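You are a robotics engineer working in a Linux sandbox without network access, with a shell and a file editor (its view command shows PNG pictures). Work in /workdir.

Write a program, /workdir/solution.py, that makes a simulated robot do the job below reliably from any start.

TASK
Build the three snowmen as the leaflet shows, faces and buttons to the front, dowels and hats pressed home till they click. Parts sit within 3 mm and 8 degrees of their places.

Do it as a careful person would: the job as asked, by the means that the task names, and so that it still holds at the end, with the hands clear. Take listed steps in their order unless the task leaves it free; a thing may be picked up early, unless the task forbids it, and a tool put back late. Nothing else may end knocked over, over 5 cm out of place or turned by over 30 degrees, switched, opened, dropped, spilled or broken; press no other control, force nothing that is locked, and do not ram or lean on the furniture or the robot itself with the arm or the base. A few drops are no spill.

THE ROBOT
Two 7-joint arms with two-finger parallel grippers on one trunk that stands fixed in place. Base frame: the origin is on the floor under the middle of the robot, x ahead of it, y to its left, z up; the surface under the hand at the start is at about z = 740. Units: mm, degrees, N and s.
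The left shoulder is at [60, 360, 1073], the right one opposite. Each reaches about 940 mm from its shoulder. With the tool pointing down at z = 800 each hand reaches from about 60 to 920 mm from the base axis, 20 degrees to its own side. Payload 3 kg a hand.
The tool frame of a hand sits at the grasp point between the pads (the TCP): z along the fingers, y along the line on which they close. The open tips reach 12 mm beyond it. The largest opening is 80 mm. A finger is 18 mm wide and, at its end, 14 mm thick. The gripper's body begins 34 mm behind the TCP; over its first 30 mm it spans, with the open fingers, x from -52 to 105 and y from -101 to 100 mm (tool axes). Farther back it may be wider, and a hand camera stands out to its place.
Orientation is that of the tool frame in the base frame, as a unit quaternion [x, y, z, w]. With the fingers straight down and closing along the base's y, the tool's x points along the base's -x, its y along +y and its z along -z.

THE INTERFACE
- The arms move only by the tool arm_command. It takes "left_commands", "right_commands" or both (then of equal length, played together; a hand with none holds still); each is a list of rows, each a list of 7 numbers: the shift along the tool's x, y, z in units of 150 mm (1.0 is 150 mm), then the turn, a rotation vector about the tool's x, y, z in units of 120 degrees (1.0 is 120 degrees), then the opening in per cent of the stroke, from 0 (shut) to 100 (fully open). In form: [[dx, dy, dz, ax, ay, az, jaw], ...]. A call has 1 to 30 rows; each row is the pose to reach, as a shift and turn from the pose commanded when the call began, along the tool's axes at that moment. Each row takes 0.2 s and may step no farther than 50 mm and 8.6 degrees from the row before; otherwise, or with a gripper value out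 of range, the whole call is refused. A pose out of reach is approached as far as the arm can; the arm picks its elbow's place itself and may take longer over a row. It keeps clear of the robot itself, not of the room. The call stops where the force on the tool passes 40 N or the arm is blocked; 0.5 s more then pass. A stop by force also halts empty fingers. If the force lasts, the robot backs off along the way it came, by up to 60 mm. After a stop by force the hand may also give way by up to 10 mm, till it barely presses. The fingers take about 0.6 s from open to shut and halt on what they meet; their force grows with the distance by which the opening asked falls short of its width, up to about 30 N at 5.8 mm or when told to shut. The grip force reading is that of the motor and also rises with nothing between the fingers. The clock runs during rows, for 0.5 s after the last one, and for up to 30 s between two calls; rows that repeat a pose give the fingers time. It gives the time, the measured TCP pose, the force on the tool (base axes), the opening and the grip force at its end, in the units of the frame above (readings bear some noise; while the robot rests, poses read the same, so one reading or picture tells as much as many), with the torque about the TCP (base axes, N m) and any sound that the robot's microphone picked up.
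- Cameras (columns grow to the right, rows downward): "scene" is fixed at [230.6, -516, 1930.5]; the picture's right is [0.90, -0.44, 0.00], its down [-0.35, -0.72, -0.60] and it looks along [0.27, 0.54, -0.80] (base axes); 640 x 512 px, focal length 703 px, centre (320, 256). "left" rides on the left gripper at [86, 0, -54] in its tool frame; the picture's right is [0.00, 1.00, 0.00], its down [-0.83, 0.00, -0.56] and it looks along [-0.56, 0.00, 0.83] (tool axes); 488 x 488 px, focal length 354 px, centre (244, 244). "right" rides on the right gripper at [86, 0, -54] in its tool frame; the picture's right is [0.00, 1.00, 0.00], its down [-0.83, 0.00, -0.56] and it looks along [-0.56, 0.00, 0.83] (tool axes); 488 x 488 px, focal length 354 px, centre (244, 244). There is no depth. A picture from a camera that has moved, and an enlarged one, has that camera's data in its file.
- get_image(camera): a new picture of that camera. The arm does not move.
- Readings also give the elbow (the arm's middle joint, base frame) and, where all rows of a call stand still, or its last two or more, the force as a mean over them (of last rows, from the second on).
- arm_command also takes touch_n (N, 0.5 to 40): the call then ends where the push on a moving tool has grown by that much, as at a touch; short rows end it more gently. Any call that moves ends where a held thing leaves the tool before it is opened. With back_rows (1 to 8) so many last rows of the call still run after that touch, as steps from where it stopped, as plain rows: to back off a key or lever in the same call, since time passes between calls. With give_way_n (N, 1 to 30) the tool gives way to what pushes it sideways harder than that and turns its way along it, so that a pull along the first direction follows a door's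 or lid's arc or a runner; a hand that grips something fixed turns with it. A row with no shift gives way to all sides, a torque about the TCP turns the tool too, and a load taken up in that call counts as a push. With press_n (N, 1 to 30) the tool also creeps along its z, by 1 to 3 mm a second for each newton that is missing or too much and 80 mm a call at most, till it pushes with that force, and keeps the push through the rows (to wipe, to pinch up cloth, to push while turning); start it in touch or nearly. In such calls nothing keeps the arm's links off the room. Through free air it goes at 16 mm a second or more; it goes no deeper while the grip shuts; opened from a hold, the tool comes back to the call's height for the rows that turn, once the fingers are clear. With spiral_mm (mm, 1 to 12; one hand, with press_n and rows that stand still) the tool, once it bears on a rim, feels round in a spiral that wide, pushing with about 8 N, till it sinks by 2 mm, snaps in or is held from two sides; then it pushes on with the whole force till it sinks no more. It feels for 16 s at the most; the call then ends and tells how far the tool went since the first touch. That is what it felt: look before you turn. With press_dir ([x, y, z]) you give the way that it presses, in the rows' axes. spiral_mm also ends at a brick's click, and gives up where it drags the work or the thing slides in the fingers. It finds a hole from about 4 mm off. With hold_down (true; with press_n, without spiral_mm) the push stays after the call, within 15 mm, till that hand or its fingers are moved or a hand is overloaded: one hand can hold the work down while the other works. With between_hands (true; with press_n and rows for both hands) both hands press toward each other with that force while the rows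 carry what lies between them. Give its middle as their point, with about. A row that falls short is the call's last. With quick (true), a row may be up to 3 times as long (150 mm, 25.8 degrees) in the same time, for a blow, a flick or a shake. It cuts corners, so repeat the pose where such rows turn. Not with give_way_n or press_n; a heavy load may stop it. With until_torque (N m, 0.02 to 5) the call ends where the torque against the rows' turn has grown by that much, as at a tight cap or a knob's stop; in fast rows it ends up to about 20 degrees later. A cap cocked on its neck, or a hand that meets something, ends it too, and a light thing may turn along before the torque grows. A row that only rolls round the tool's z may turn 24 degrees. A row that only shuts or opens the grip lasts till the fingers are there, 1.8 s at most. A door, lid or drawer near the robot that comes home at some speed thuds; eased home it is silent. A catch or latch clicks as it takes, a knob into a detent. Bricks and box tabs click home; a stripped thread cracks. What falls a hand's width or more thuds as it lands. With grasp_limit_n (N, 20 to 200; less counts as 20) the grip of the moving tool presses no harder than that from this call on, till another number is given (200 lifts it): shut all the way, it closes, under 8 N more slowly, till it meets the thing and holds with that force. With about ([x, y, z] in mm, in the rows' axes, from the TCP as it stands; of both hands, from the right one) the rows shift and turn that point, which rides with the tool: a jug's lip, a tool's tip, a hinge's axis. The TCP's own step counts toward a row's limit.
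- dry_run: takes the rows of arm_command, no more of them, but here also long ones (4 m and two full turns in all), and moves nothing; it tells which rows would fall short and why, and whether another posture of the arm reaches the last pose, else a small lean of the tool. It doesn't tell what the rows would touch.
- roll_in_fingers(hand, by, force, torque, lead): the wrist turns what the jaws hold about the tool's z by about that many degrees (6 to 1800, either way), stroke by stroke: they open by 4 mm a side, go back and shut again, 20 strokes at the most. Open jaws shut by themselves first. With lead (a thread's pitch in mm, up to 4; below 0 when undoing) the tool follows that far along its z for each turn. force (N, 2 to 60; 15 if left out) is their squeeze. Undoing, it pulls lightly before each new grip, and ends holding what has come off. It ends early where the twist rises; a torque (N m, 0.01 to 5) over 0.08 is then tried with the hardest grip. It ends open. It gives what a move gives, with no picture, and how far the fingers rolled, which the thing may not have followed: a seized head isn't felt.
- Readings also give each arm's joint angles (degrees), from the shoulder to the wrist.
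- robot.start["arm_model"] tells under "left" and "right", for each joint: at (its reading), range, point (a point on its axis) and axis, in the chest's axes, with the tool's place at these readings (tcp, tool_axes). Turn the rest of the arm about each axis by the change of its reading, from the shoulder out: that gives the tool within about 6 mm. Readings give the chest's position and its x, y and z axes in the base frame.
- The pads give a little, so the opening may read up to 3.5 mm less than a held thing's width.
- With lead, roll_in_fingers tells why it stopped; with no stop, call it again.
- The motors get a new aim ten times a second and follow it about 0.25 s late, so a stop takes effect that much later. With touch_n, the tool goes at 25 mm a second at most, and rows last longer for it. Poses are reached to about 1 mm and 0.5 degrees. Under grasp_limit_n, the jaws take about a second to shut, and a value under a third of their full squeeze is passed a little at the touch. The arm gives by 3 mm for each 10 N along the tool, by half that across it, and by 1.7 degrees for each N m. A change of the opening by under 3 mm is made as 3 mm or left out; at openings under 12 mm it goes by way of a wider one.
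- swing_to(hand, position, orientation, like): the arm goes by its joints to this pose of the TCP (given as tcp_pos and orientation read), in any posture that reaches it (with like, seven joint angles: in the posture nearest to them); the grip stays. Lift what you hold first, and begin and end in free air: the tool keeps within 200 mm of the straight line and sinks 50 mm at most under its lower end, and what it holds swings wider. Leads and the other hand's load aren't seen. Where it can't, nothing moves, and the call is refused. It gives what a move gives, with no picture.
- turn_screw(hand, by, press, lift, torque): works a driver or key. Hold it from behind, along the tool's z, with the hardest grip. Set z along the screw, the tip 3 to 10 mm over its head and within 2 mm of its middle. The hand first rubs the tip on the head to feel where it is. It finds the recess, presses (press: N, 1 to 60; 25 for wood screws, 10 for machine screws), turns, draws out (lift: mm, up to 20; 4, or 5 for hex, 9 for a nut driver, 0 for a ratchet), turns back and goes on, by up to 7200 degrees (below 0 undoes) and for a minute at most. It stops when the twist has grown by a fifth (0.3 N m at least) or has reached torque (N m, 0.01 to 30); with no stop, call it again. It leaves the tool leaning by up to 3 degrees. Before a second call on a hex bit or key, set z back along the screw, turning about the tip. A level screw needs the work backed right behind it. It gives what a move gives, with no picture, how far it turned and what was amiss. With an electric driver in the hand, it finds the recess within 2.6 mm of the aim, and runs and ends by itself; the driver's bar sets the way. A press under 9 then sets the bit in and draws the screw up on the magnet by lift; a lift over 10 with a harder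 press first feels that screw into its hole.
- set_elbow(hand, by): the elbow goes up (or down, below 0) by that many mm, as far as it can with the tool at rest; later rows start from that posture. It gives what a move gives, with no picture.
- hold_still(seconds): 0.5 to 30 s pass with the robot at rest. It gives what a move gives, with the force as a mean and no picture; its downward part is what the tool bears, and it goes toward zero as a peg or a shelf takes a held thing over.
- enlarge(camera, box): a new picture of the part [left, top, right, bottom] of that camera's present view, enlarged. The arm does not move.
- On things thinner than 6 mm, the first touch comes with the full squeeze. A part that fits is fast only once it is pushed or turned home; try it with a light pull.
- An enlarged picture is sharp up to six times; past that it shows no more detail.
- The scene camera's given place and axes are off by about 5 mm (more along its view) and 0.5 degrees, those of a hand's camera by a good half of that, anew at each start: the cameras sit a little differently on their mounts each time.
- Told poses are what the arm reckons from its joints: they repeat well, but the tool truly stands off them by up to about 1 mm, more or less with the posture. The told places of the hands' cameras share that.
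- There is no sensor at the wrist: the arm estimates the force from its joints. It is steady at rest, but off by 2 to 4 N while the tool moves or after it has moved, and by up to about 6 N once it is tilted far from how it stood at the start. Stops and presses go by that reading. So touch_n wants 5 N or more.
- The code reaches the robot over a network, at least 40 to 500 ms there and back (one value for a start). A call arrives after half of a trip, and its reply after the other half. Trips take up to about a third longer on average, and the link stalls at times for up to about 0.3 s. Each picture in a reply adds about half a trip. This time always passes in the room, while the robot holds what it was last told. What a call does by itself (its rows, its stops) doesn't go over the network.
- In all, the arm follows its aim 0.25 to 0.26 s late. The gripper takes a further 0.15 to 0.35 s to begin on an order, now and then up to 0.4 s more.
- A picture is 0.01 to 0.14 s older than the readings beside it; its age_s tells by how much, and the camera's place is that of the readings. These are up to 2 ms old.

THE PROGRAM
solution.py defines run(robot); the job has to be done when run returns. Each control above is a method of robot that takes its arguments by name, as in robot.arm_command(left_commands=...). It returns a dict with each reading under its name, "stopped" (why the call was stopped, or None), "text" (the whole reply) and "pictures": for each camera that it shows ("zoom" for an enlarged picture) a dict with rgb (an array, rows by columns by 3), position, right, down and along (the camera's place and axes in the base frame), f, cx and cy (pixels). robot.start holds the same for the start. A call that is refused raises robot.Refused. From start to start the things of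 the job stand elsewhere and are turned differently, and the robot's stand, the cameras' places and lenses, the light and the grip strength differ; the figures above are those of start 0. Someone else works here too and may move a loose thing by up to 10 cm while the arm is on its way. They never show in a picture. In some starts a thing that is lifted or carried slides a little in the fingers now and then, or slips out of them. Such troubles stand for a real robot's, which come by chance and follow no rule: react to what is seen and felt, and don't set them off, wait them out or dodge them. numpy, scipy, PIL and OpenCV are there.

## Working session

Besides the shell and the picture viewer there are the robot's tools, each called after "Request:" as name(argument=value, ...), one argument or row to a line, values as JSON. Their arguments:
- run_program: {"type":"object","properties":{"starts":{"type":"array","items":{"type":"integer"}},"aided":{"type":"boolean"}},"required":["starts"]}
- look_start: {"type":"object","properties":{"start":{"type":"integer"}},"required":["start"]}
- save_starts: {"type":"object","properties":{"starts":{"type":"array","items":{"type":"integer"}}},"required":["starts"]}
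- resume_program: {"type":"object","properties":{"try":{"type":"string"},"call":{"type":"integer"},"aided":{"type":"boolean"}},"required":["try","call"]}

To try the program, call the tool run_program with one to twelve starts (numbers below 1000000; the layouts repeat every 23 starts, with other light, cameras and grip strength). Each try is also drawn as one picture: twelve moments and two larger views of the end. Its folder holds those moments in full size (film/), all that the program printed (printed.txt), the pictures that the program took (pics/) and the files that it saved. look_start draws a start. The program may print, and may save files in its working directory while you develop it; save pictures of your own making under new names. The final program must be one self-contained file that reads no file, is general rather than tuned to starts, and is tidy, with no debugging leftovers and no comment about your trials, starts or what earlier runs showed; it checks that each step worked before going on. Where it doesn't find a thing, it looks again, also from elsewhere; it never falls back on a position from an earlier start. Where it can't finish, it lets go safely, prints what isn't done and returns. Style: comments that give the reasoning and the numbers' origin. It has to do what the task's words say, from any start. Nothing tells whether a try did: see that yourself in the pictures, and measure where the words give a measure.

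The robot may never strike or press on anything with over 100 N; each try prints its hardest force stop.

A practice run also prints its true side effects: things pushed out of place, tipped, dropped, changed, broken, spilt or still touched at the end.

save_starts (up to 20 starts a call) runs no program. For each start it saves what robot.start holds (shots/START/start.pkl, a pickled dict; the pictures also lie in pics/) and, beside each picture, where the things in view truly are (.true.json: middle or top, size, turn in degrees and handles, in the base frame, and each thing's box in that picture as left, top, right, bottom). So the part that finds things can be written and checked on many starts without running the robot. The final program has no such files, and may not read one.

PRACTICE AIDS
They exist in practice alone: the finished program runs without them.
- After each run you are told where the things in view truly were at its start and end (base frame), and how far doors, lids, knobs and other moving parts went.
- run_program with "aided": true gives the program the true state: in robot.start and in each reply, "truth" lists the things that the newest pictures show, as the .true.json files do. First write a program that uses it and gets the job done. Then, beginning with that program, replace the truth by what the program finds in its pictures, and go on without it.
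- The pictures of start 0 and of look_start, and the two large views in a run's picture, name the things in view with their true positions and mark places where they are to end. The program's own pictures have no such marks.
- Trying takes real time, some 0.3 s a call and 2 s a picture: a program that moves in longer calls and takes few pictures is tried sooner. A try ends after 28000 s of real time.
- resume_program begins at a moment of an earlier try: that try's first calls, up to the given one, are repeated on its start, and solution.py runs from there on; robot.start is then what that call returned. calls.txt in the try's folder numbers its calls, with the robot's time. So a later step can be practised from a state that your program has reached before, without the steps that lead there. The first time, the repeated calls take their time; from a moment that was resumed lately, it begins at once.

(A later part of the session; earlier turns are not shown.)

```bash
cd /workdir && cat src/e_find.py src/f_arm.py
```

```text
# ---------------------------------------------------------------- finding the base and the parts

def find_base(view):
    """Origin and axes of the base, from three painted rings in a row at the right distances; or None."""
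    spots = []
    for colour in COLOURS:
        places = [(view.at_height(blob.mean(axis=0), BASE_TOP), len(blob)) for blob in view.blobs(colour)]
        spots.append([place for place, area in places if 100 < area * view.pixel(place) ** 2 < 700])
    found, least = None, 7.0
    for red, green, blue in product(*spots):
        origin, along = (red + blue) / 2 * (1, 1, 0), unit(red - blue)
        expected = origin + BASE_TOP * Z + np.outer(list(SOCKET_ALONG.values()), along)
        error = np.linalg.norm(expected - (red, green, blue), axis=1).max()
        if error < least:
            found, least = (origin, np.column_stack([np.cross(along, Z), along, Z])), error
    return found


def find_socket(view, colour, near, reach=4.0):
    return fit(disc(colour, SOCKET_RING), near, np.eye(3), [view], reach, slack=(20, 20, 0.01), swell_slack=0.5)


def calibrate(views, bench):
    """A camera's mount error, and the base's pose with it, from the rings in pictures from several sides."""
    seen = []
    for view in views:
        origin, axes = find_base(view) or (bench.origin, bench.axes)
        for colour, along in SOCKET_ALONG.items():
            ring = find_socket(view, colour, origin + along * axes[:, 1] + BASE_TOP * Z)
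            if ring.support > 0.7 and view.shows(ring.p + circle(SOCKET_RING, 8)).all():
                seen.append((view, along, view.project(ring.p)))
    if len(seen) < 9:
        return None

    def misses(x):
        """In units of what is to be expected: 0.3 mm for a ring, and the mount's and the table's given errors."""
        out = [x[:3] / (3, 3, 6), x[3:6] / 0.35, [(x[8] - BASE_TOP) / 0.7]]
        for view, along, uv in seen:
            view.remount(x[:6])
            ring = x[6:9] + along * direction(90 + x[9], 0)
            out.append((view.project(ring) - uv) * view.pixel(ring) / 0.3)
        return np.concatenate(out)

    heading = np.degrees(np.arctan2(bench.axes[1, 0], bench.axes[0, 0]))
    x = least_squares(misses, np.r_[np.zeros(6), bench.point(0, 0, BASE_TOP), heading], loss='soft_l1', f_scale=2).x
    return x[:6], x[6:9] * (1, 1, 0), turn(Z, x[9])


def open_table(view, bench):
    """Pixels that show the table, and no furniture, robot or known part."""
    columns, rows = np.meshgrid(*(np.arange(1.5, size, 4) for size in view.size))
    uv = np.stack([columns, rows], axis=-1)
    rays, ground = view.ray(uv), view.at_height(uv, TABLE_TOP + 10)
    free = bench.on_table(ground) & (rays[..., 2] < -0.3)
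    for box in OBSTACLES:
        if box.middle[2] + box.half[2] > RACK_TOP:
            entry = box.entry(bench.local(view.eye), rays @ bench.axes, grown=6)
            free &= entry > np.linalg.norm(ground - view.eye, axis=-1)
    free = cv2.resize(free.astype(np.uint8), view.size.tolist(), interpolation=cv2.INTER_NEAREST)
    balls = bench.balls() + (0, 0, 0, 2.5)
    view.discs(free, balls, np.zeros(len(balls)))
    return (free > 0) & (view.robot == 0)


def resting(bench, view, uv, stand):
    """Where an origin seen at that pixel is, if it stands so high over a surface; one place for each surface."""
    places = []
    for top in sorted({box.middle[2] + box.half[2] for box in SURFACES}):
        place = view.at_height(uv, top + stand)
        if bench.on_table(place) and bench.ground(place) <= top and (bench.ground(place + circle(7, 6)) == top).any():
            places.append(place)
    return places


def size_up(bench, views, p, radius, reach):
    """The bead whose size suits a round outline near p, with its place on the surface under it."""
    uv, found = views[0].project(p), []
    for shape in sorted(BEAD_SHAPES, key=lambda shape: abs(shape.radius - radius))[:1]:
        for place in resting(bench, views[0], uv, 0.93 * shape.radius):
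            for _ in range(2):
                result = fit(shape.pieces, place, np.eye(3), views, reach, (20, 20, 1.5), swell_slack=5)
                measured = shape.radius + result.swell
                before, shape = shape, min(BEAD_SHAPES, key=lambda shape: abs(shape.radius - measured))
                place = views[0].at_height(views[0].project(result.p), place[2] + shape.radius - before.radius)
            found.append((result.support, shape, result.p))
    return max(found, key=lambda entry: entry[0], default=(0, None, None))


def discover_beads(bench, view, free):
    white = ((view.share['white'] > 0.5) & free).astype(np.uint8)
    filled = np.zeros_like(white)
    cv2.drawContours(filled, cv2.findContours(cv2.morphologyEx(white, cv2.MORPH_OPEN, np.ones((5, 5))),
                                              cv2.RETR_EXTERNAL, cv2.CHAIN_APPROX_SIMPLE)[0], -1, 1, -1)
    depth = cv2.distanceTransform(filled, cv2.DIST_L2, 5)
    for _ in range(14):
        _, pixels, _, uv = cv2.minMaxLoc(depth)
        if pixels < 5:
            return
        cv2.circle(depth, uv, int(1.6 * pixels), 0, -1)
        place = view.at_height(uv, TABLE_TOP + 25)
        radius = pixels * view.pixel(place) * (view.ray(uv) @ view.axes[:, 2]) ** 0.3
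        if radius > 6:
            support, shape, p = size_up(bench, [view], place, radius + 1, 6)
            if support > 0.5:
                shown, alike = view.match(shape.pieces, p, np.eye(3))
                if shown > 0.6 and alike > 0.6:
                    yield Thing(shape, p, np.eye(3))


def guesses(bench, view, material, blob):
    """Poses of hats, scarves and dowels that might show as this patch."""
    uv = blob.mean(axis=0)
    area = len(blob) * view.pixel(view.at_height(uv, BASE_TOP)) ** 2
    if material == 'black':
        shapes = [SHAPES['hat', colour] for colour in COLOURS] if area > 200 else []
        turns = [np.eye(3), turn(X, 180), *(turn(Z, np.arange(0, 360, 30)) @ turn(X, SHAPES['hat', 'green'].rests[1]))]
        poses = list(product(shapes, turns))
    elif area > 50:
        # Lying things lie along the patch; a scarf on its edge lies across it.
        flat = view.at_height(blob[::1 + len(blob) // 200], BASE_TOP)
        along = np.linalg.svd(flat - flat.mean(axis=0), full_matrices=False)[2][0]
        scarf, dowel = SHAPES['scarf', material], SHAPES['dowel', material]
        poses = [(scarf, np.eye(3)), (scarf, align(Z, np.cross(Z, along))),
                 (dowel, align(Z, along)), (dowel, align(Z, -along))]
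    else:
        poses = []
    for shape, R in poses:
        middle = R[:, 2] * (shape.low + shape.high) / 2 * (shape.kind == 'hat')
        for place in resting(bench, view, uv, shape.stand(R) + middle[2]):
            yield shape, place - middle, R


def refit(bench, thing, views, reach=4.0):
    """A fit with the freedom that the part has where it is: on its surface, or about a dowel's foot."""
    shape, flat = thing.shape, abs(thing.R[2, 2]) > 0.999
    if shape.kind == 'dowel' and thing.R[2, 2] > 0.95:
        play = 0.3 if thing.built else 1.5
        return fit(shape.pieces, thing.p, thing.R, views, reach, (play, play, 0.7), tilt_slack=2, pivot=shape.low)
    sink = thing.p[2] - bench.ground(thing.p) - shape.stand(thing.R)
    p, play = (thing.p - sink * Z, 0.4) if flat and thing.oriented and abs(sink) < 3 else (thing.p, 1.2)
    return fit(shape.pieces, p, thing.R, views, reach, (20, 20, play),
               tilt_slack=0.01 if flat or shape.is_bead else 8, swell_slack=0.3 if thing.named else 1.0)


def likeliest(bench, view, options):
    """That of the guessed parts which the picture bears out best once it is fitted, if any."""
    options.sort(key=lambda thing: -view.match(thing.shape.pieces, thing.p, thing.R)[1] - (thing.R[2, 2] > 0.95))
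    best, most = None, 0.0
    for thing in options[:8]:
        thing.p, thing.R, support, swell = refit(bench, thing, [view], 5)
        shown, alike = view.match(thing.shape.pieces, thing.p, thing.R)
        # Parts come upright; another pose has to fit clearly better.
        score = support + alike - abs(swell) / 4 + 0.15 * (thing.R[2, 2] > 0.95)
        if shown > 0.7 and support > 0.5 and alike > 0.55 and score > most:
            best, most = thing, score
    if best and best.shape.kind == 'hat':
        # Only the band tells whose hat it is; from above it hardly shows.
        pieces, labels, _ = view.draw(best.shape.pieces, best.p, best.R)
        band = view.share[best.shape.colour][labels == 1 + pieces.index(best.shape.pieces[1])]
        best.named = band.sum() > max(25, 0.4 * len(band))
    return best


def discover_standing_dowels(bench, view, _):
    """Dowels stand in the rack's holes, or loose in a socket."""
    feet = [bench.point(RACK.middle[0], y, RACK_FLOOR) for y in RACK_HOLES]
    feet += [bench.socket(colour) - SOCKET_DEPTH / 2 * Z for colour in COLOURS]
    for colour in COLOURS:
        dowel = SHAPES['dowel', colour]
        tips = [(view.at_height(blob.mean(axis=0), foot[2] - dowel.low), foot)
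                for blob in view.blobs(colour) for foot in feet]
        yield likeliest(bench, view, [Thing(dowel, tip, align(Z, tip - foot))
                                      for tip, foot in tips if np.linalg.norm((tip - foot)[:2]) < 14])


def discover_others(bench, view, free):
    rings = np.array([(*bench.socket(colour), SOCKET_RING + 3) for colour in COLOURS])
    unpainted = free.astype(np.uint8)
    view.discs(unpainted, rings, np.zeros(3))
    for material in ('black',) + COLOURS:
        for blob in view.blobs(material, unpainted > 0):
            yield likeliest(bench, view, [Thing(*guess) for guess in guesses(bench, view, material, blob)])


def observe(bench, view, skip=()):
    """Brings the bench up to date with a whole picture: drops what is gone, and adds what is new."""
    for thing in [thing for thing in bench.things if thing not in skip and not thing.built]:
        view.hide(bench.balls([thing]))
        shown, alike = view.match(thing.shape.pieces, thing.p, thing.R)
        pixel = view.pixel(thing.p)
        if shown < 0.6 or not in_sight(bench, view.eye, thing.p):
            continue
        result = refit(bench, thing, [view])
        moved = np.linalg.norm(result.p - thing.p) > 2 + 2 * max(pixel, min(thing.pixel, 2))
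        if alike < 0.35 or moved and result.support > 0.5:
            bench.things.remove(thing)
        elif result.support > 0.5 and pixel < 1.3 * thing.pixel:
            thing.p, thing.R, thing.pixel = result.p, result.R, pixel
    for discover in (discover_standing_dowels, discover_beads, discover_others):
        view.hide(bench.balls())
        for thing in filter(None, discover(bench, view, open_table(view, bench))):
            balls = thing.balls()[None]
            # Parts touch at most; one that would lie inside another, or in the furniture, is a false sighting.
            if min(between(balls, bench.balls())[0], bench.room(balls, OBSTACLES[1:])[0] + 6) > -4:
                twin = [other for other in bench.things if other.shape is thing.shape and thing.named and other.named]
                if not any(other.built or other in skip or other.pixel < view.pixel(thing.p) / 2 for other in twin):
                    bench.things = [other for other in bench.things if other not in twin] + [thing]
                    thing.pixel = view.pixel(thing.p)
    for thing in bench.things:
        if not thing.oriented and thing.hint is None and thing not in skip:
            view.hide(bench.balls([thing]))
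            spots = [spot for colour in COLOURS + ('orange',) for spot in spots_on(view, thing, colour, 0.1)]
            thing.hint = unit(np.mean(spots, axis=0)) if spots else None


def in_sight(bench, eye, point):
    """Whether no furniture stands between."""
    ray = unit(point - eye) @ bench.axes
    return all(box.entry(bench.local(eye), ray) > np.linalg.norm(point - eye) - 15 for box in OBSTACLES)


def patches_on(view, thing, material, border):
    """Middles (pixels) of the patches of a material on a bead, up to `border` mm beyond its outline."""
    inside = np.zeros_like(view.robot)
    view.paint(inside, thing.p + circle(thing.shape.radius + border, 32) @ align(Z, view.eye - thing.p).T, 1)
    inside = (inside > 0) & (view.front > np.linalg.norm(thing.p - view.eye) - thing.shape.radius)
    least = 2.0 / view.pixel(thing.p) ** 2
    return np.array([blob.mean(axis=0) for blob in view.blobs(material, inside) if len(blob) > least]).reshape(-1, 2)


def spots_on(view, thing, material, least_facing):
    """Directions from a bead's middle to the spots of a material that face the camera."""
    rays = view.ray(patches_on(view, thing, material, 0.5))
    nearest = view.eye + rays * (rays @ (thing.p - view.eye))[:, None] - thing.p
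    facing = np.sqrt(np.maximum(0, 1 - np.sum(nearest ** 2, axis=1) / thing.shape.radius ** 2))
    return (nearest / thing.shape.radius - facing[:, None] * rays)[facing > least_facing]


def find_hole(views, p, radius, axis=None, spread=8.0):
    """A bead's axis (either way along it) from the rim of its hole, and how clear the rim is (0 to 1)."""
    def clearness(axes, step):
        frames, scores = align(Z, axes), np.zeros((len(views), len(axes)))
        for score, view in zip(scores, views):
            ends = axes * np.sign(axes @ (view.eye - p))[:, None] * BEAD_FLAT * radius
            near = np.sum(unit(ends) * unit(view.eye - p - ends), axis=1) > 0.3
            if near.any():
                offset = max(step, 0.8 * view.pixel(p))
                inner, outer = (p + ends[near, None] + circle(BEAD_MOUTH + side, 24) @ frames[near].transpose(0, 2, 1)
                                for side in (-offset, offset))
                uv = view.project(inner), view.project(outer)
                # The hole is darker than its flat rim; an eighth is a clear step. Buttons are dark but coloured.
                darker = np.clip((sample(view.light, uv[1]) - sample(view.light, uv[0])) / 0.12, -1, 1)
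                plain = sample(view.share['white'], uv[1]) * sample(view.share['white'] + view.share['black'], uv[0])
                score[near] = np.mean(darker * plain * view.shows(outer), axis=1)
        return scores

    if axis is None:
        count = np.arange(3500)
        axes = direction(137.508 * count, np.degrees(np.arcsin(count / 3500)))
        axis, spread = axes[(np.maximum(clearness(axes, 0.9), 0) ** 2).sum(axis=0).argmax()], 3.0
    for spread, step in ((spread, 0.6), (spread / 5, 0.35)):
        axes = unit(np.column_stack([*grid(*[np.radians(np.linspace(-spread, spread, 15))] * 2), np.ones(225)]))
        axes = axes @ align(Z, axis).T
        scores = clearness(axes, step)
        total = (np.maximum(scores, 0) ** 2).sum(axis=0)
        axis = unit(np.maximum(total - 0.9 * total.max(), 1e-9) @ axes)
    return axis, scores[:, total.argmax()].max()


def read_marks(views, thing, shapes, axes):
    """Which of these beads, on which of these axes and how turned, puts its spots where the pictures have them.
< truncated lines 274-315 >
..., 4)
        thing.shape, thing.p = (shape, p) if shape else (thing.shape, thing.p)
    shifted = [centred(view, thing) for view in views]
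    axis, clear = find_hole(shifted, thing.p, thing.shape.radius)
    if support < 0.4 or clear < 0.3:
        return support
    # A bead that is nearly upright stands on a flat end, so exactly upright.
    axis = Z if abs(axis[2]) > 0.97 else axis * np.sign(axis[2])
    thing.R = align(Z, axis)
    shapes = [thing.shape] if thing.named else [shape for shape in shapes if abs(shape.radius - thing.shape.radius) < 2.6]
    readings = read_marks(shifted, thing, shapes, (axis, -axis))
    if readings and readings[0][0] > 0:
        (score, shape, R), rival = readings[0], readings[1][0]
        thing.hint = R[:, 0]
        # Spots seen at the bead's limb are placed badly, and don't tell top from bottom.
        if min(angle(R[:, 0], view.eye - thing.p) for view in views) < 62 and score > max(0.45, rival + 0.6):
            thing.shape, thing.R, thing.named, thing.oriented = shape, R, True, True
            thing.p = refit(bench, thing, views).p
    return support


# ---------------------------------------------------------------- one arm

class Trouble(Exception):
    """A step went wrong; the job looks again and tries anew."""


class Arm:
    """Moves one arm clear of the bench, and takes pictures with its camera."""

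    # Starting postures for the search: three elbow swivels, both wrist bends, three rolls of the hand.
    SEEDS = np.array([(-swivel, 20, swivel, 115, bend, 50, roll)
                      for swivel in (-35, 0, 35) for bend in (-50, 50) for roll in (-165, -45, 75)], float)

    def __init__(self, robot, side, bench):
        self.robot, self.side, self.bench = robot, side, bench
        start = robot.start
        self.chain = Chain(start['arm_model'][side], start['chest position'], start['chest axes'])
        self.limbs = self.limb_spheres()
        self.other = None
        self.mount = np.zeros(6)
        # The open fingers, which are white, show in the lower corners of the hand camera's picture.
        rgb = start['pictures'][side]['rgb']
        self.white = np.median(np.hstack([rgb[405:425, 2:12], rgb[405:425, 476:486]]).reshape(-1, 3), axis=0)
        self.held = self.hold = None        # the thing in the fingers, and its pose in the tool frame
        self.pick = None                    # where and how it was taken
        self.jaw = self.gripped = WIDEST    # the opening asked for, and that read at the last grasp
        self.read(start)
        self.aim = self.p, self.R

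    def limb_spheres(self):
        """Spheres round the links, as (link, spheres in the model's posture); sizes from pictures."""
        points, axes = self.chain.points, self.chain.axes
        shoulder, bend, elbow, wrist, flange = points[[1, 2, 3, 5, 6]]
        forearm = axes[4] * np.sign(axes[4] @ (wrist - elbow))
        back = -self.chain.tool_axes[:, 2]
        return [(2, np.array([(*shoulder + (bend - shoulder) * share, 65) for share in (0.5, 0.75, 1)])),
                (3, np.array([(*elbow + side * axes[3], 62) for side in (-50, 50)]
                             + [(*wrist - run * forearm, 62) for run in (240, 310, 380)])),
                (4, np.array([(*wrist - run * forearm - side * axes[5], 50)
                              for run, side in ((0, 0), (0, 75), (80, 75), (160, 50))])),
                (5, np.array([(*flange + run * back, 50) for run in (70, 115)]))]

    def spheres(self, q):
        R, t = self.chain.links(q)
        return np.concatenate([carried(balls, t[:, link], R[:, link]) for link, balls in self.limbs], axis=1)

    def body(self):
        """Spheres round the whole arm as it stands now."""
        hand = np.array([(0, y, -70, 50) for y in (-65, 0, 65)] + [(0, 0, -15, 55), (85, 0, -65, 30)], float)
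        return np.vstack([self.spheres(self.q)[0], carried(hand, self.p, self.R)])

    def read(self, reply):
        self.p = np.array(reply[self.side + '_tcp_pos'], float)
        self.R = Rotation.from_quat(reply[self.side + '_orientation']).as_matrix()
        self.q = np.array(reply[self.side + '_joint angles'], float)
        self.width = reply[self.side + '_grip_width']
        if self.held:
            self.held.p, self.held.R = self.p + self.R @ self.hold[0], self.R @ self.hold[1]
        return reply

    def has_lost(self):
        """The fingers close further, to the opening asked for, once the part has left them."""
        return self.width < self.jaw + 0.5 * (self.gripped - self.jaw)

    # ---- planning

    def limb_room(self, q):
        """Clearance of the links, less 15 mm since the elbow doesn't follow the plan exactly."""
        balls = self.spheres(q)
        return np.minimum(self.bench.room(balls), between(balls, np.vstack([self.other.body(), self.bench.balls(
            [self.held])]))) - 15

    def clearance(self, q):
        """Clearance of the whole arm and what it holds, in each posture."""
        p, R = self.chain.tool(q)
        hand = carried(np.array([(0, y, -60, 75) for y in (-50, 50)], float), p, R)
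        least = [self.limb_room(q), between(hand, self.other.body()),
                 self.bench.hand_room(p, R, max(self.jaw, self.width), [self.held])]
        if self.held:
            balls = carried(carried(self.held.shape.balls, *self.hold), p, R)
            least += [self.bench.room(balls), between(balls, self.bench.balls([self.held]))]
        return np.min(least, axis=0)

    def reaches(self, p, R):
        """A quick first test of tool poses, by the wrist, which lies 207 mm behind the TCP.

        It has to be within the 807 mm that the arm's links add up to, and clear of the furniture.
        """
        wrist = p - 207 * R[..., 2]
        room = np.min([box.distance(self.bench.local(wrist)) for box in OBSTACLES], axis=0)
        return (np.linalg.norm(wrist - self.chain.points[1], axis=-1) < 800) & (room > 60)

    def postures(self, p, R, way=()):
        """For each tool pose: a posture that reaches it, and its cost (inf if there is none).

        With `way`, a list of shifts from the poses, the tool has to pass all these places in straight
        moves, and the posture is that at the last. The cost is seconds of travel plus a toll for strained joints.
        """
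        chain = self.chain
        wrist = p - 207 * R[:, :, 2] - chain.points[1]
        heading = np.degrees(np.arctan2(wrist[:, 1], wrist[:, 0])) * chain.axes[0, 2]
        seeds = self.SEEDS + heading[:, None, None] * np.eye(7)[0]
        seeds = np.concatenate([seeds, np.broadcast_to(self.q, (len(p), 1, 7))], axis=1)
        pose = np.repeat(np.nonzero(self.reaches(p, R))[0], seeds.shape[1])
        q, toll = seeds[np.unique(pose)].reshape(-1, 7), np.zeros(len(pose))
        best, cost = np.zeros((len(p), 7)), np.full(len(p), np.inf)
        for i, shift in enumerate([0, *way]):
            if not len(q):
                return best, cost
            q, miss = chain.solve(q, (p + shift)[pose], R[pose], 6 if i else 24, keep=6 if i else 9)
            pose, q, toll = (values[miss < 1] for values in (pose, q, toll))
            if len(q):
                room = self.limb_room(q)
                margin = np.minimum(q - chain.low, chain.high - q)
                strain = (np.maximum(0, 25 - margin) ** 2).sum(axis=1) / 100 + np.maximum(0, 30 - room) / 15
                toll = np.maximum(toll, strain)
                pose, q, toll = (values[room > 0] for values in (pose, q, toll))
        # Postures near the seeds' plain one keep the elbow up and the moves between them short.
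        total = toll + np.abs(q - self.q).max(axis=1, initial=0) / 40 + (np.abs(q[:, 2]) + np.abs(q[:, 4]) / 2) / 60
        for i in np.argsort(-total):
            best[pose[i]], cost[pose[i]] = q[i], total[i]
        return best, cost

    def swing_room(self, a, b):
        """Least clearance while the joints go straight from a to b. Steps of 2 degrees move the hand by up to 30 mm."""
        q = np.linspace(a, b, 3 + int(np.abs(b - a).max() / 2))
        room = self.clearance(q)
        tight = np.minimum(room[1:], room[:-1]) < 30
        if room.min() > 0 and tight.any():
            finer = np.linspace(q[:-1][tight], q[1:][tight], 5)[1:4]
            room = np.append(room, self.clearance(finer.reshape(-1, 7)))
        return room.min()

    def detours(self, goal, spread, random):
        """Postures at both ends of a swing and in between, with the tool raised and moved aside by chance."""
        shares = np.vstack([np.zeros((8, 7)), np.ones((8, 7)), random.uniform(0.1, 0.9, (16, 7))])
        q = self.q + (goal - self.q) * shares
        p, R = self.chain.tool(q)
        p += random.normal(0, spread, p.shape) + random.uniform(20, 240, (len(p), 1)) * Z
        return self.chain.solve(q + random.normal(0, spread / 8, q.shape), p, R, 8, keep=6)[0]

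    def route(self, goal, refused=()):
        """The quickest chain of free swings to a posture. Where it finds none, it tries wider and passes closer."""
        random = np.random.default_rng(len(refused))
        nodes, rooms = np.array([self.q, goal]), {}
        for spread, margin in (0, 18), (20, 18), (50, 18), (70, 14), (90, 10), (90, 7), (120, 4):
            if spread:
                nodes = np.vstack([nodes, self.detours(goal, spread, random)])
            room = self.clearance(nodes)
            seconds = 1.5 + cdist(nodes, nodes, 'chebyshev') / 40       # as timed: 40 degrees a second
            seconds[2 + np.nonzero(room[2:] < margin)[0]] = np.inf
            for ends in refused:
                start, end = cdist(ends, nodes, 'chebyshev') < 4
                seconds[np.ix_(end, start)] = np.inf
            # Only the swings of the best chain so far are tested; 60 tests take about a second.
            for _ in range(60):
                before = dijkstra(seconds, indices=1, return_predecessors=True)[1]
                if before[0] < 0:
                    break
                path = [0]
                while path[-1] != 1:
                    path.append(before[path[-1]])
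                for a, b in zip(path, path[1:]):
                    if (a, b) not in rooms:
                        rooms[a, b] = self.swing_room(nodes[a], nodes[b])
                    if rooms[a, b] < min(margin, room[a] - 1.5, room[b] - 1.5):
                        seconds[b, a] = np.inf
                        break
                else:
                    return [q for a, b in zip(path, path[1:]) for q in self.split(nodes[a], nodes[b])]
        raise Trouble('no free way for the arm')

    def split(self, a, b):
        """A swing in as many parts as keep the tool within the 200 mm aside and 50 mm down that swing_to allows."""
        p = self.chain.tool(np.linspace(a, b, 15))[0]
        if np.linalg.norm(p - np.linspace(p[0], p[-1], 15), axis=1).max() < 170 and p[:, 2].min() > min(p[[0, -1], 2]) - 35:
            return [b]
        return self.split(a, (a + b) / 2) + self.split((a + b) / 2, b)

    # ---- moving

    def swing(self, goal):
        """Goes through free air to a posture, by another way if the robot refuses one."""
        refused = []
        while len(refused) < 4:
            for q in self.route(goal, refused):
                (p,), (R,) = self.chain.tool(q)
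                try:
                    reply = self.read(self.robot.swing_to(hand=self.side, position=p.tolist(), like=q.tolist(),
                                                          orientation=Rotation.from_matrix(R).as_quat().tolist()))
                except self.robot.Refused:
                    refused.append([self.q, q])
                    break
                self.aim = (self.p, self.R) if reply['stopped'] else (p, R)
                if reply['stopped']:
                    raise Trouble(reply['stopped'])
            else:
                return
        raise Trouble('the robot refuses the way')

    def line(self, p, R=None, pace=30.0, jaw=None, **options):
        """Goes straight to a pose by `pace` mm a row at most, there sets the opening if one is given."""
        p0, R0 = self.aim
        R = R0 if R is None else R
        shift, spin = (p - p0) @ R0, turn_between(R0, R) @ R0
        count = int(min(np.ceil(max(np.linalg.norm(shift) / pace, np.linalg.norm(spin) / 6)), 29))
        steps = [((i + 1) / count, self.jaw) for i in range(count)]
        if jaw is not None or not steps:
            self.jaw = self.jaw if jaw is None else min(jaw, WIDEST)
            steps.append((1, self.jaw))
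        rows = [[*(share * shift / 150).tolist(), *(share * spin / 120).tolist(), 100 * float(opening) / WIDEST]
                for share, opening in steps]
        reply = self.read(self.robot.arm_command(**{self.side + '_commands': rows}, **options))
        # Rows count from the pose last commanded; a stop or a press makes that the pose reached.
        self.aim = (self.p, self.R) if reply['stopped'] or 'press_n' in options else (p, R)
        return reply

    def grip(self, jaw):
        return self.line(self.aim[0], jaw=jaw)

    # ---- looking

    def view(self, point=None, radius=None):
        """A picture from this hand: the whole one, or one enlarged to show `radius` round a point."""
        if point is None:
            reply = self.robot.get_image(camera=self.side)
        else:
            lean = self.R @ turn(Y, -CAMERA_LEAN)
            local = (point - self.p - self.R @ CAMERA_PLACE) @ lean
            half = int(np.clip(354 * (radius + 4) / max(local[2], 1), 42, 244))
            middle = np.clip(244 + 354 * np.array([local[1], -local[0]]) / max(local[2], 1), half, 488 - half)
            left, top = int(middle[0]) - half, int(middle[1]) - half
            reply = self.robot.enlarge(camera=self.side, box=[left, top, left + 2 * half, top + 2 * half])
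        return self.seen(reply['pictures'][self.side if point is None else 'zoom'])

    def seen(self, picture):
        """The camera is placed by the tool's reading, so that the arm's own small errors cancel in a grasp."""
        view = View(dict(picture, position=self.p + self.R @ CAMERA_PLACE), self.mount, self.white)
        for box in fingers(self.width):
            grown = box.middle + (box.grid() - box.middle) * (1 + 1.2 / box.half)
            view.paint(view.robot, self.p + grown @ self.R.T, 1)
        others = self.other.body()
        view.discs(view.robot, others, np.ones(len(others)))
        view.hide(self.bench.balls())
        return view

    def camera_poses(self, point, azimuth, elevation, distance):
        """Tool poses whose camera looks at the point along these headings and dips; both ways up."""
        R = np.concatenate([hand_axes(azimuth + 180, elevation - 90 + CAMERA_LEAN),
                            hand_axes(azimuth, 90 - elevation + CAMERA_LEAN)])
        sight = np.tile(direction(azimuth, -elevation) * np.reshape(distance, (-1, 1)), (2, 1))
        return point - sight - R @ CAMERA_PLACE, R
```

```bash
cd /workdir && cat src/g_plan.py
```

```text
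# ---------------------------------------------------------------- choosing a grasp

# Where on the pads (tool x, y, z) a part may be held: their middle, or nearer the tips to keep those off the table.
PAD_SPOTS = np.array([(0, 0, 3), (0, 0, 6), (-3.5, 0, 6.5), (3.5, 0, 6.5), (0, 0, 8.5), (-5, 0, 9), (5, 0, 9),
                      (-6, 0, 9.8), (6, 0, 9.8)])
TALLEST_TIP = BASE_TOP - SOCKET_DEPTH + max(DOWEL_LENGTH.values())
HOVER = 55.0        # from this high over a part on the table the open fingers clear all beads


class Holds(namedtuple('Holds', 'p R toll')):
    """Poses of a part in the tool frame, and a toll for each. All tolls and costs are reckoned in seconds."""

    def take(self, rows):
        return Holds(self.p[rows], self.R[rows], self.toll[rows])


def holds_on(thing, level, height, width, cramped):
    """Ways to close the fingers on a part at that height; for a bead, those from above it in orientation `level`.

    In a cramped place a bead may also be taken with the very tips, and with the hand leaning farther to its side.
    """
    shape = thing.shape
    if shape.is_bead:
        pitches = (-36, -24, -12, 0, 12, 24, 33, 39, 45, 51, 57)
        rolls, spots = ((0, -7, 7, -14, 14), PAD_SPOTS[1:7]) if cramped else ((0, -9, 9), PAD_SPOTS[:4])
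        R = np.swapaxes(hand_axes(*grid(np.arange(0, 360, 10), pitches, rolls)), 1, 2) @ level
        R = R[np.abs(R[:, 1, 2]) < 0.72]           # not on the flat ends
    else:
        R, spots = turn(Y, np.arange(0, 360, 6)), PAD_SPOTS
    spot, i = grid(range(len(spots)), range(len(R)))
    p, R = spots[spot] - height * R[i, :, 2], R[i]
    toll = np.sum((spots[spot] - PAD_SPOTS[0]) ** 2, axis=1) / 12 + abs(height) / 10
    if shape.is_bead and thing.oriented:
        # A pad that closes on a button would push the bead askew.
        toll += 4 * (np.abs(R[:, 1] @ unit([place for _, place in shape.marks]).T).max(axis=1) > 0.92)
    # What stands out beyond the pads, a nose or a brim, has to pass the fingers.
    balls = carried(shape.balls if thing.oriented else shape.balls[:1], p, R)
    proud = np.abs(balls[..., 1]) + balls[..., 3] > width / 2 + 0.5
    room = np.min([box.distance(balls[..., :3]) for box in fingers(width)], axis=0) - balls[..., 3]
    return Holds(p, R, toll).take(~(proud & (room < 1.5)).any(axis=1))


def awkwardness(R):
    """A toll for the tool's lean; inf where the camera or the hand's side would be lower than the fingers."""
    up = R[..., 2, :]
    pitch, roll = np.degrees(np.arctan2(up[..., 0], -up[..., 2])), np.abs(90 - angle(up, Y))
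    return np.where((pitch > -39) & (pitch < 67) & (roll < 22), ((pitch - 8) / 35) ** 2 + roll / 10, np.inf)


def tightness(room):
    """A toll for a clearance (mm): none from 6 mm on, and more than a second grasp costs where it is next to nothing."""
    return np.where(room > 0.2, 0.7 * np.maximum(0, 6 - room) ** 2, np.inf)


def rise_from(bench, shape, p):
    """How far a part at p has to rise to be free: on the base, till it is above all dowels."""
    if shape.kind == 'dowel' or min(np.linalg.norm((p - bench.socket(colour))[:2]) for colour in COLOURS) > 8:
        return HOVER
    return max(HOVER, TALLEST_TIP + 14 - p[2] - shape.low)


Choice = namedtuple('Choice', 'cost row p R rise posture')


class Station:
    """Tool poses at one end of a carry: a row for each hold, a column for each pose (p, R) of the part there.

    The tool comes straight down by `rise`, after a level move of `aside` mm toward its camera's side.
    """

    def __init__(self, arm, holds, p, R, gap, rise=HOVER, aside=0.0, skip=(), toll=0.0):
        self.arm, self.gap, self.rise, self.aside, self.skip = arm, gap, rise, aside, skip
        self.R = R @ np.swapaxes(holds.R, 1, 2)[:, None]
        self.p = p - np.einsum('hvij,hj->hvi', self.R, holds.p)
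        self.hope = toll + awkwardness(self.R)
        for height in 0, rise:
            likely = np.isfinite(self.hope)
            self.hope[likely] += np.where(arm.reaches(self.p[likely] + height * Z, self.R[likely]), 0, np.inf)
        likely = np.isfinite(self.hope)
        self.hope[likely] += tightness(arm.bench.hand_room(self.p[likely], self.R[likely], gap, skip))
        self.cost = np.full(self.hope.shape, np.inf)
        self.postures = np.zeros(self.hope.shape + (7,))
        self.solved = np.zeros(self.hope.shape, bool)

    def solve(self, row_toll=0.0, count=120):
        """Works out the arm's postures and the whole way down for the most promising poses not yet solved."""
        rank = np.where(self.solved, np.inf, self.hope + np.reshape(row_toll, (-1, 1)))
        chosen = np.argsort(rank, axis=None)[:min(count, np.isfinite(rank).sum())]
        at = np.unravel_index(chosen, rank.shape)
        p, R, bench = self.p[at], self.R[at], self.arm.bench
        way = [height * Z for height in np.linspace(0, self.rise, 2 + int(self.rise / 60))[1:]]
        way.append(way[-1] - self.aside * unit(R[:, :, 0] * (1, 1, 0)))
        self.postures[at], seconds = self.arm.postures(p, R, way)
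        sweep = [bench.hand_room(p + shift, R, self.gap, self.skip) for shift in [9 * Z, 19 * Z, 32 * Z] + way[:-2]]
        sweep += [bench.hand_room(p + shift, R, WIDEST, self.skip) for shift in way[-2:]]
        self.cost[at] = self.hope[at] + seconds + tightness(np.min(sweep, axis=0)) / 2
        self.solved[at] = True

    def choice(self, row):
        column = self.cost[row].argmin()
        return Choice(self.cost[row, column], row, self.p[row, column], self.R[row, column], self.rise,
                      self.postures[row, column])

    def best(self, row_toll=0.0):
        """The cheapest pose that the arm can take; its cost, which includes the row's toll, is inf if there is none."""
        for _ in range(4):
            self.solve(row_toll)
            total = self.cost.min(axis=1) + row_toll
            if np.isfinite(total.min()):
                break
        return self.choice(total.argmin())._replace(cost=total.min())


def spins(shape):
    """The turns about its axis that leave a part the same."""
    return turn(Z, [0] if shape.is_bead else np.arange(0, 360, 15))


def where_it_lies(arm, thing, holds, gap):
    R = thing.R if thing.shape.is_bead else hand_level(thing.R[:, 2])
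    return Station(arm, holds, thing.p, R @ spins(thing.shape), gap, rise_from(arm.bench, thing.shape, thing.p))


def hand_level(axis):
    """An orientation with that z and a level y, so that fingers along y close level."""
    return turn(Z, np.degrees(np.arctan2(axis[1], axis[0]))) @ turn(Y, angle(axis, Z))


def on_its_seat(arm, thing, holds, gap, rough=False):
    """On the snowman. The hand first stands aside, so that its camera sees the dowel's tip past the part."""
    shape = thing.shape
    p, R = arm.bench.seat(shape)
    aside = 0 if shape.kind == 'dowel' else shape.radius + 32
    low_camera = np.maximum(0, -holds.R[:, :1, 2]) * 10       # it would judge distances badly
    return Station(arm, holds, p, R @ spins(shape), gap, rise_from(arm.bench, shape, p), aside, [thing], low_camera)


def open_spots(arm, thing, count):
    """Places on the table with much room round them, near the base and the part; each with a toll."""
    bench = arm.bench
    x, y = grid(np.arange(-280, 100, 20), np.arange(-400, 440, 20))
    spots = bench.origin + np.column_stack([x, y, 0 * x]) @ bench.axes.T
    ground = bench.ground(spots[:, None] + circle(45, 8))
    spots[:, 2] = ground[:, 0]
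    balls = np.column_stack([spots + 25 * Z, 0 * x])[:, None]
    room = np.min([cdist(balls[:, 0, :3], bench.balls([thing])[:, :3]).min(axis=1, initial=200)]
                  + [box.distance(bench.local(balls[:, 0, :3])) for box in OBSTACLES], axis=0)
    # The arm is handiest some 450 mm from its shoulder, seen from above.
    handy = np.abs(np.linalg.norm((spots - arm.chain.points[1])[:, :2], axis=1) - 450)
    toll = (np.maximum(0, 130 - room) / 20) ** 2 + (handy / 100) ** 2 + np.linalg.norm(spots - thing.p, axis=1) / 300
    toll[(np.ptp(ground, axis=1) > 0) | (room < 60)] = np.inf
    chosen, tolls = [], []
    for _ in range(count):
        chosen.append(spots[toll.argmin()])
        tolls.append(toll.min())
        toll[np.linalg.norm(spots - chosen[-1], axis=1) < 90] = np.inf
    return np.array(chosen), np.array(tolls)


def on_the_table(arm, thing, holds, gap, rough=False):
    """On an open spot, as upright as each hold allows, and turned so that the next grasp is an easy one."""
    shape, rests = thing.shape, np.array(thing.shape.rests)
    # Of all ways to lie at a tilt, the one that leaves the hand nearest to upright.
    up = direction(0, -80) @ holds.R
    spin = 180 - np.degrees(np.arctan2(up[:, 1], up[:, 0]))
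    options = turn(Y, rests) @ turn(Z, spin[:, None] * (rests > 0))
    rest = np.isfinite(awkwardness(options @ np.swapaxes(holds.R, 1, 2)[:, None])).argmax(axis=1)
    # A further grasp takes some 30 s and rights a part by about 90 degrees.
    lying, tilt_toll = options[np.arange(len(rest)), rest], 8 * (rest > 0) + rests[rest] / 3
    spots, spot_tolls = open_spots(arm, thing, 1 if rough else 3)
    spot, yaw = grid(range(len(spots)), np.arange(0, 360, 360 if rough else 15))
    # The next grasp comes aslant from the side of the face, or of the top if the part isn't upright yet.
    ahead = 0 * yaw
    if not rough:
        ahead = arm.postures(spots[spot] + 20 * Z, hand_axes(yaw + 180, 45), [HOVER * Z])[1]
        ahead = np.minimum(ahead - min(ahead.min(), 1e3), 25) / 2
        ahead += tightness(arm.bench.hand_room(spots[spot] + 25 * Z, hand_axes(yaw + 180, 45), WIDEST, [thing]) + 1).clip(0, 12)
    p = spots[spot] + shape.stand(lying)[:, None, None] * Z
    return Station(arm, holds, p, turn(Z, yaw) @ lying[:, None], gap, skip=[thing],
                   toll=tilt_toll[:, None] + spot_tolls[spot] - spot_tolls[0] + ahead)


Plan = namedtuple('Plan', 'cost pick hold width gap destination')


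def plan_carry(arm, thing, destination, cramped):
    """The best grasp that is free both where the part lies and at the destination, or None."""
    plans = []
    level = arm.bench.seat(thing.shape)[1] if destination is on_its_seat else thing.R
    for height, width in thing.shape.grips:
        holds, gap = holds_on(thing, level, height, width, cramped), width + (6 if cramped else 12)
        if not len(holds.p):
            continue
        hope = destination(arm, thing, holds, gap, rough=True).hope.min(axis=1)
        holds, hope = holds.take(np.isfinite(hope)), hope[np.isfinite(hope)]
        pick = where_it_lies(arm, thing, holds, gap)
        for _ in range(5):
            pick.solve(holds.toll + hope)
            so_far = holds.toll + pick.cost.min(axis=1, initial=np.inf)
            rows = np.argsort(so_far + hope)[:min(10, np.isfinite(so_far + hope).sum())]
            if len(rows):
                place = destination(arm, thing, holds.take(rows), gap).best(so_far[rows])
                row, hope[rows] = rows[place.row], np.inf
                if np.isfinite(place.cost):
                    plans.append(Plan(place.cost, pick.choice(row), holds.take(row), width, gap, destination))
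                    break
        if plans:
            break
    return plans[0] if plans else None


def plan_move(arm, thing):
    """Straight to its seat if that is as good as by way of the table, which costs a second grasp; or None."""
    for cramped in False, True:
        direct = plan_carry(arm, thing, on_its_seat, cramped) if thing.named and thing.oriented else None
        detour = 18 + 15 * thing.moves
        if direct and direct.cost < detour + 8:
            return direct
        staged = plan_carry(arm, thing, on_the_table, cramped)
        if direct or staged:
            return direct if not staged or direct and direct.cost < staged.cost + detour else staged
    return None
```

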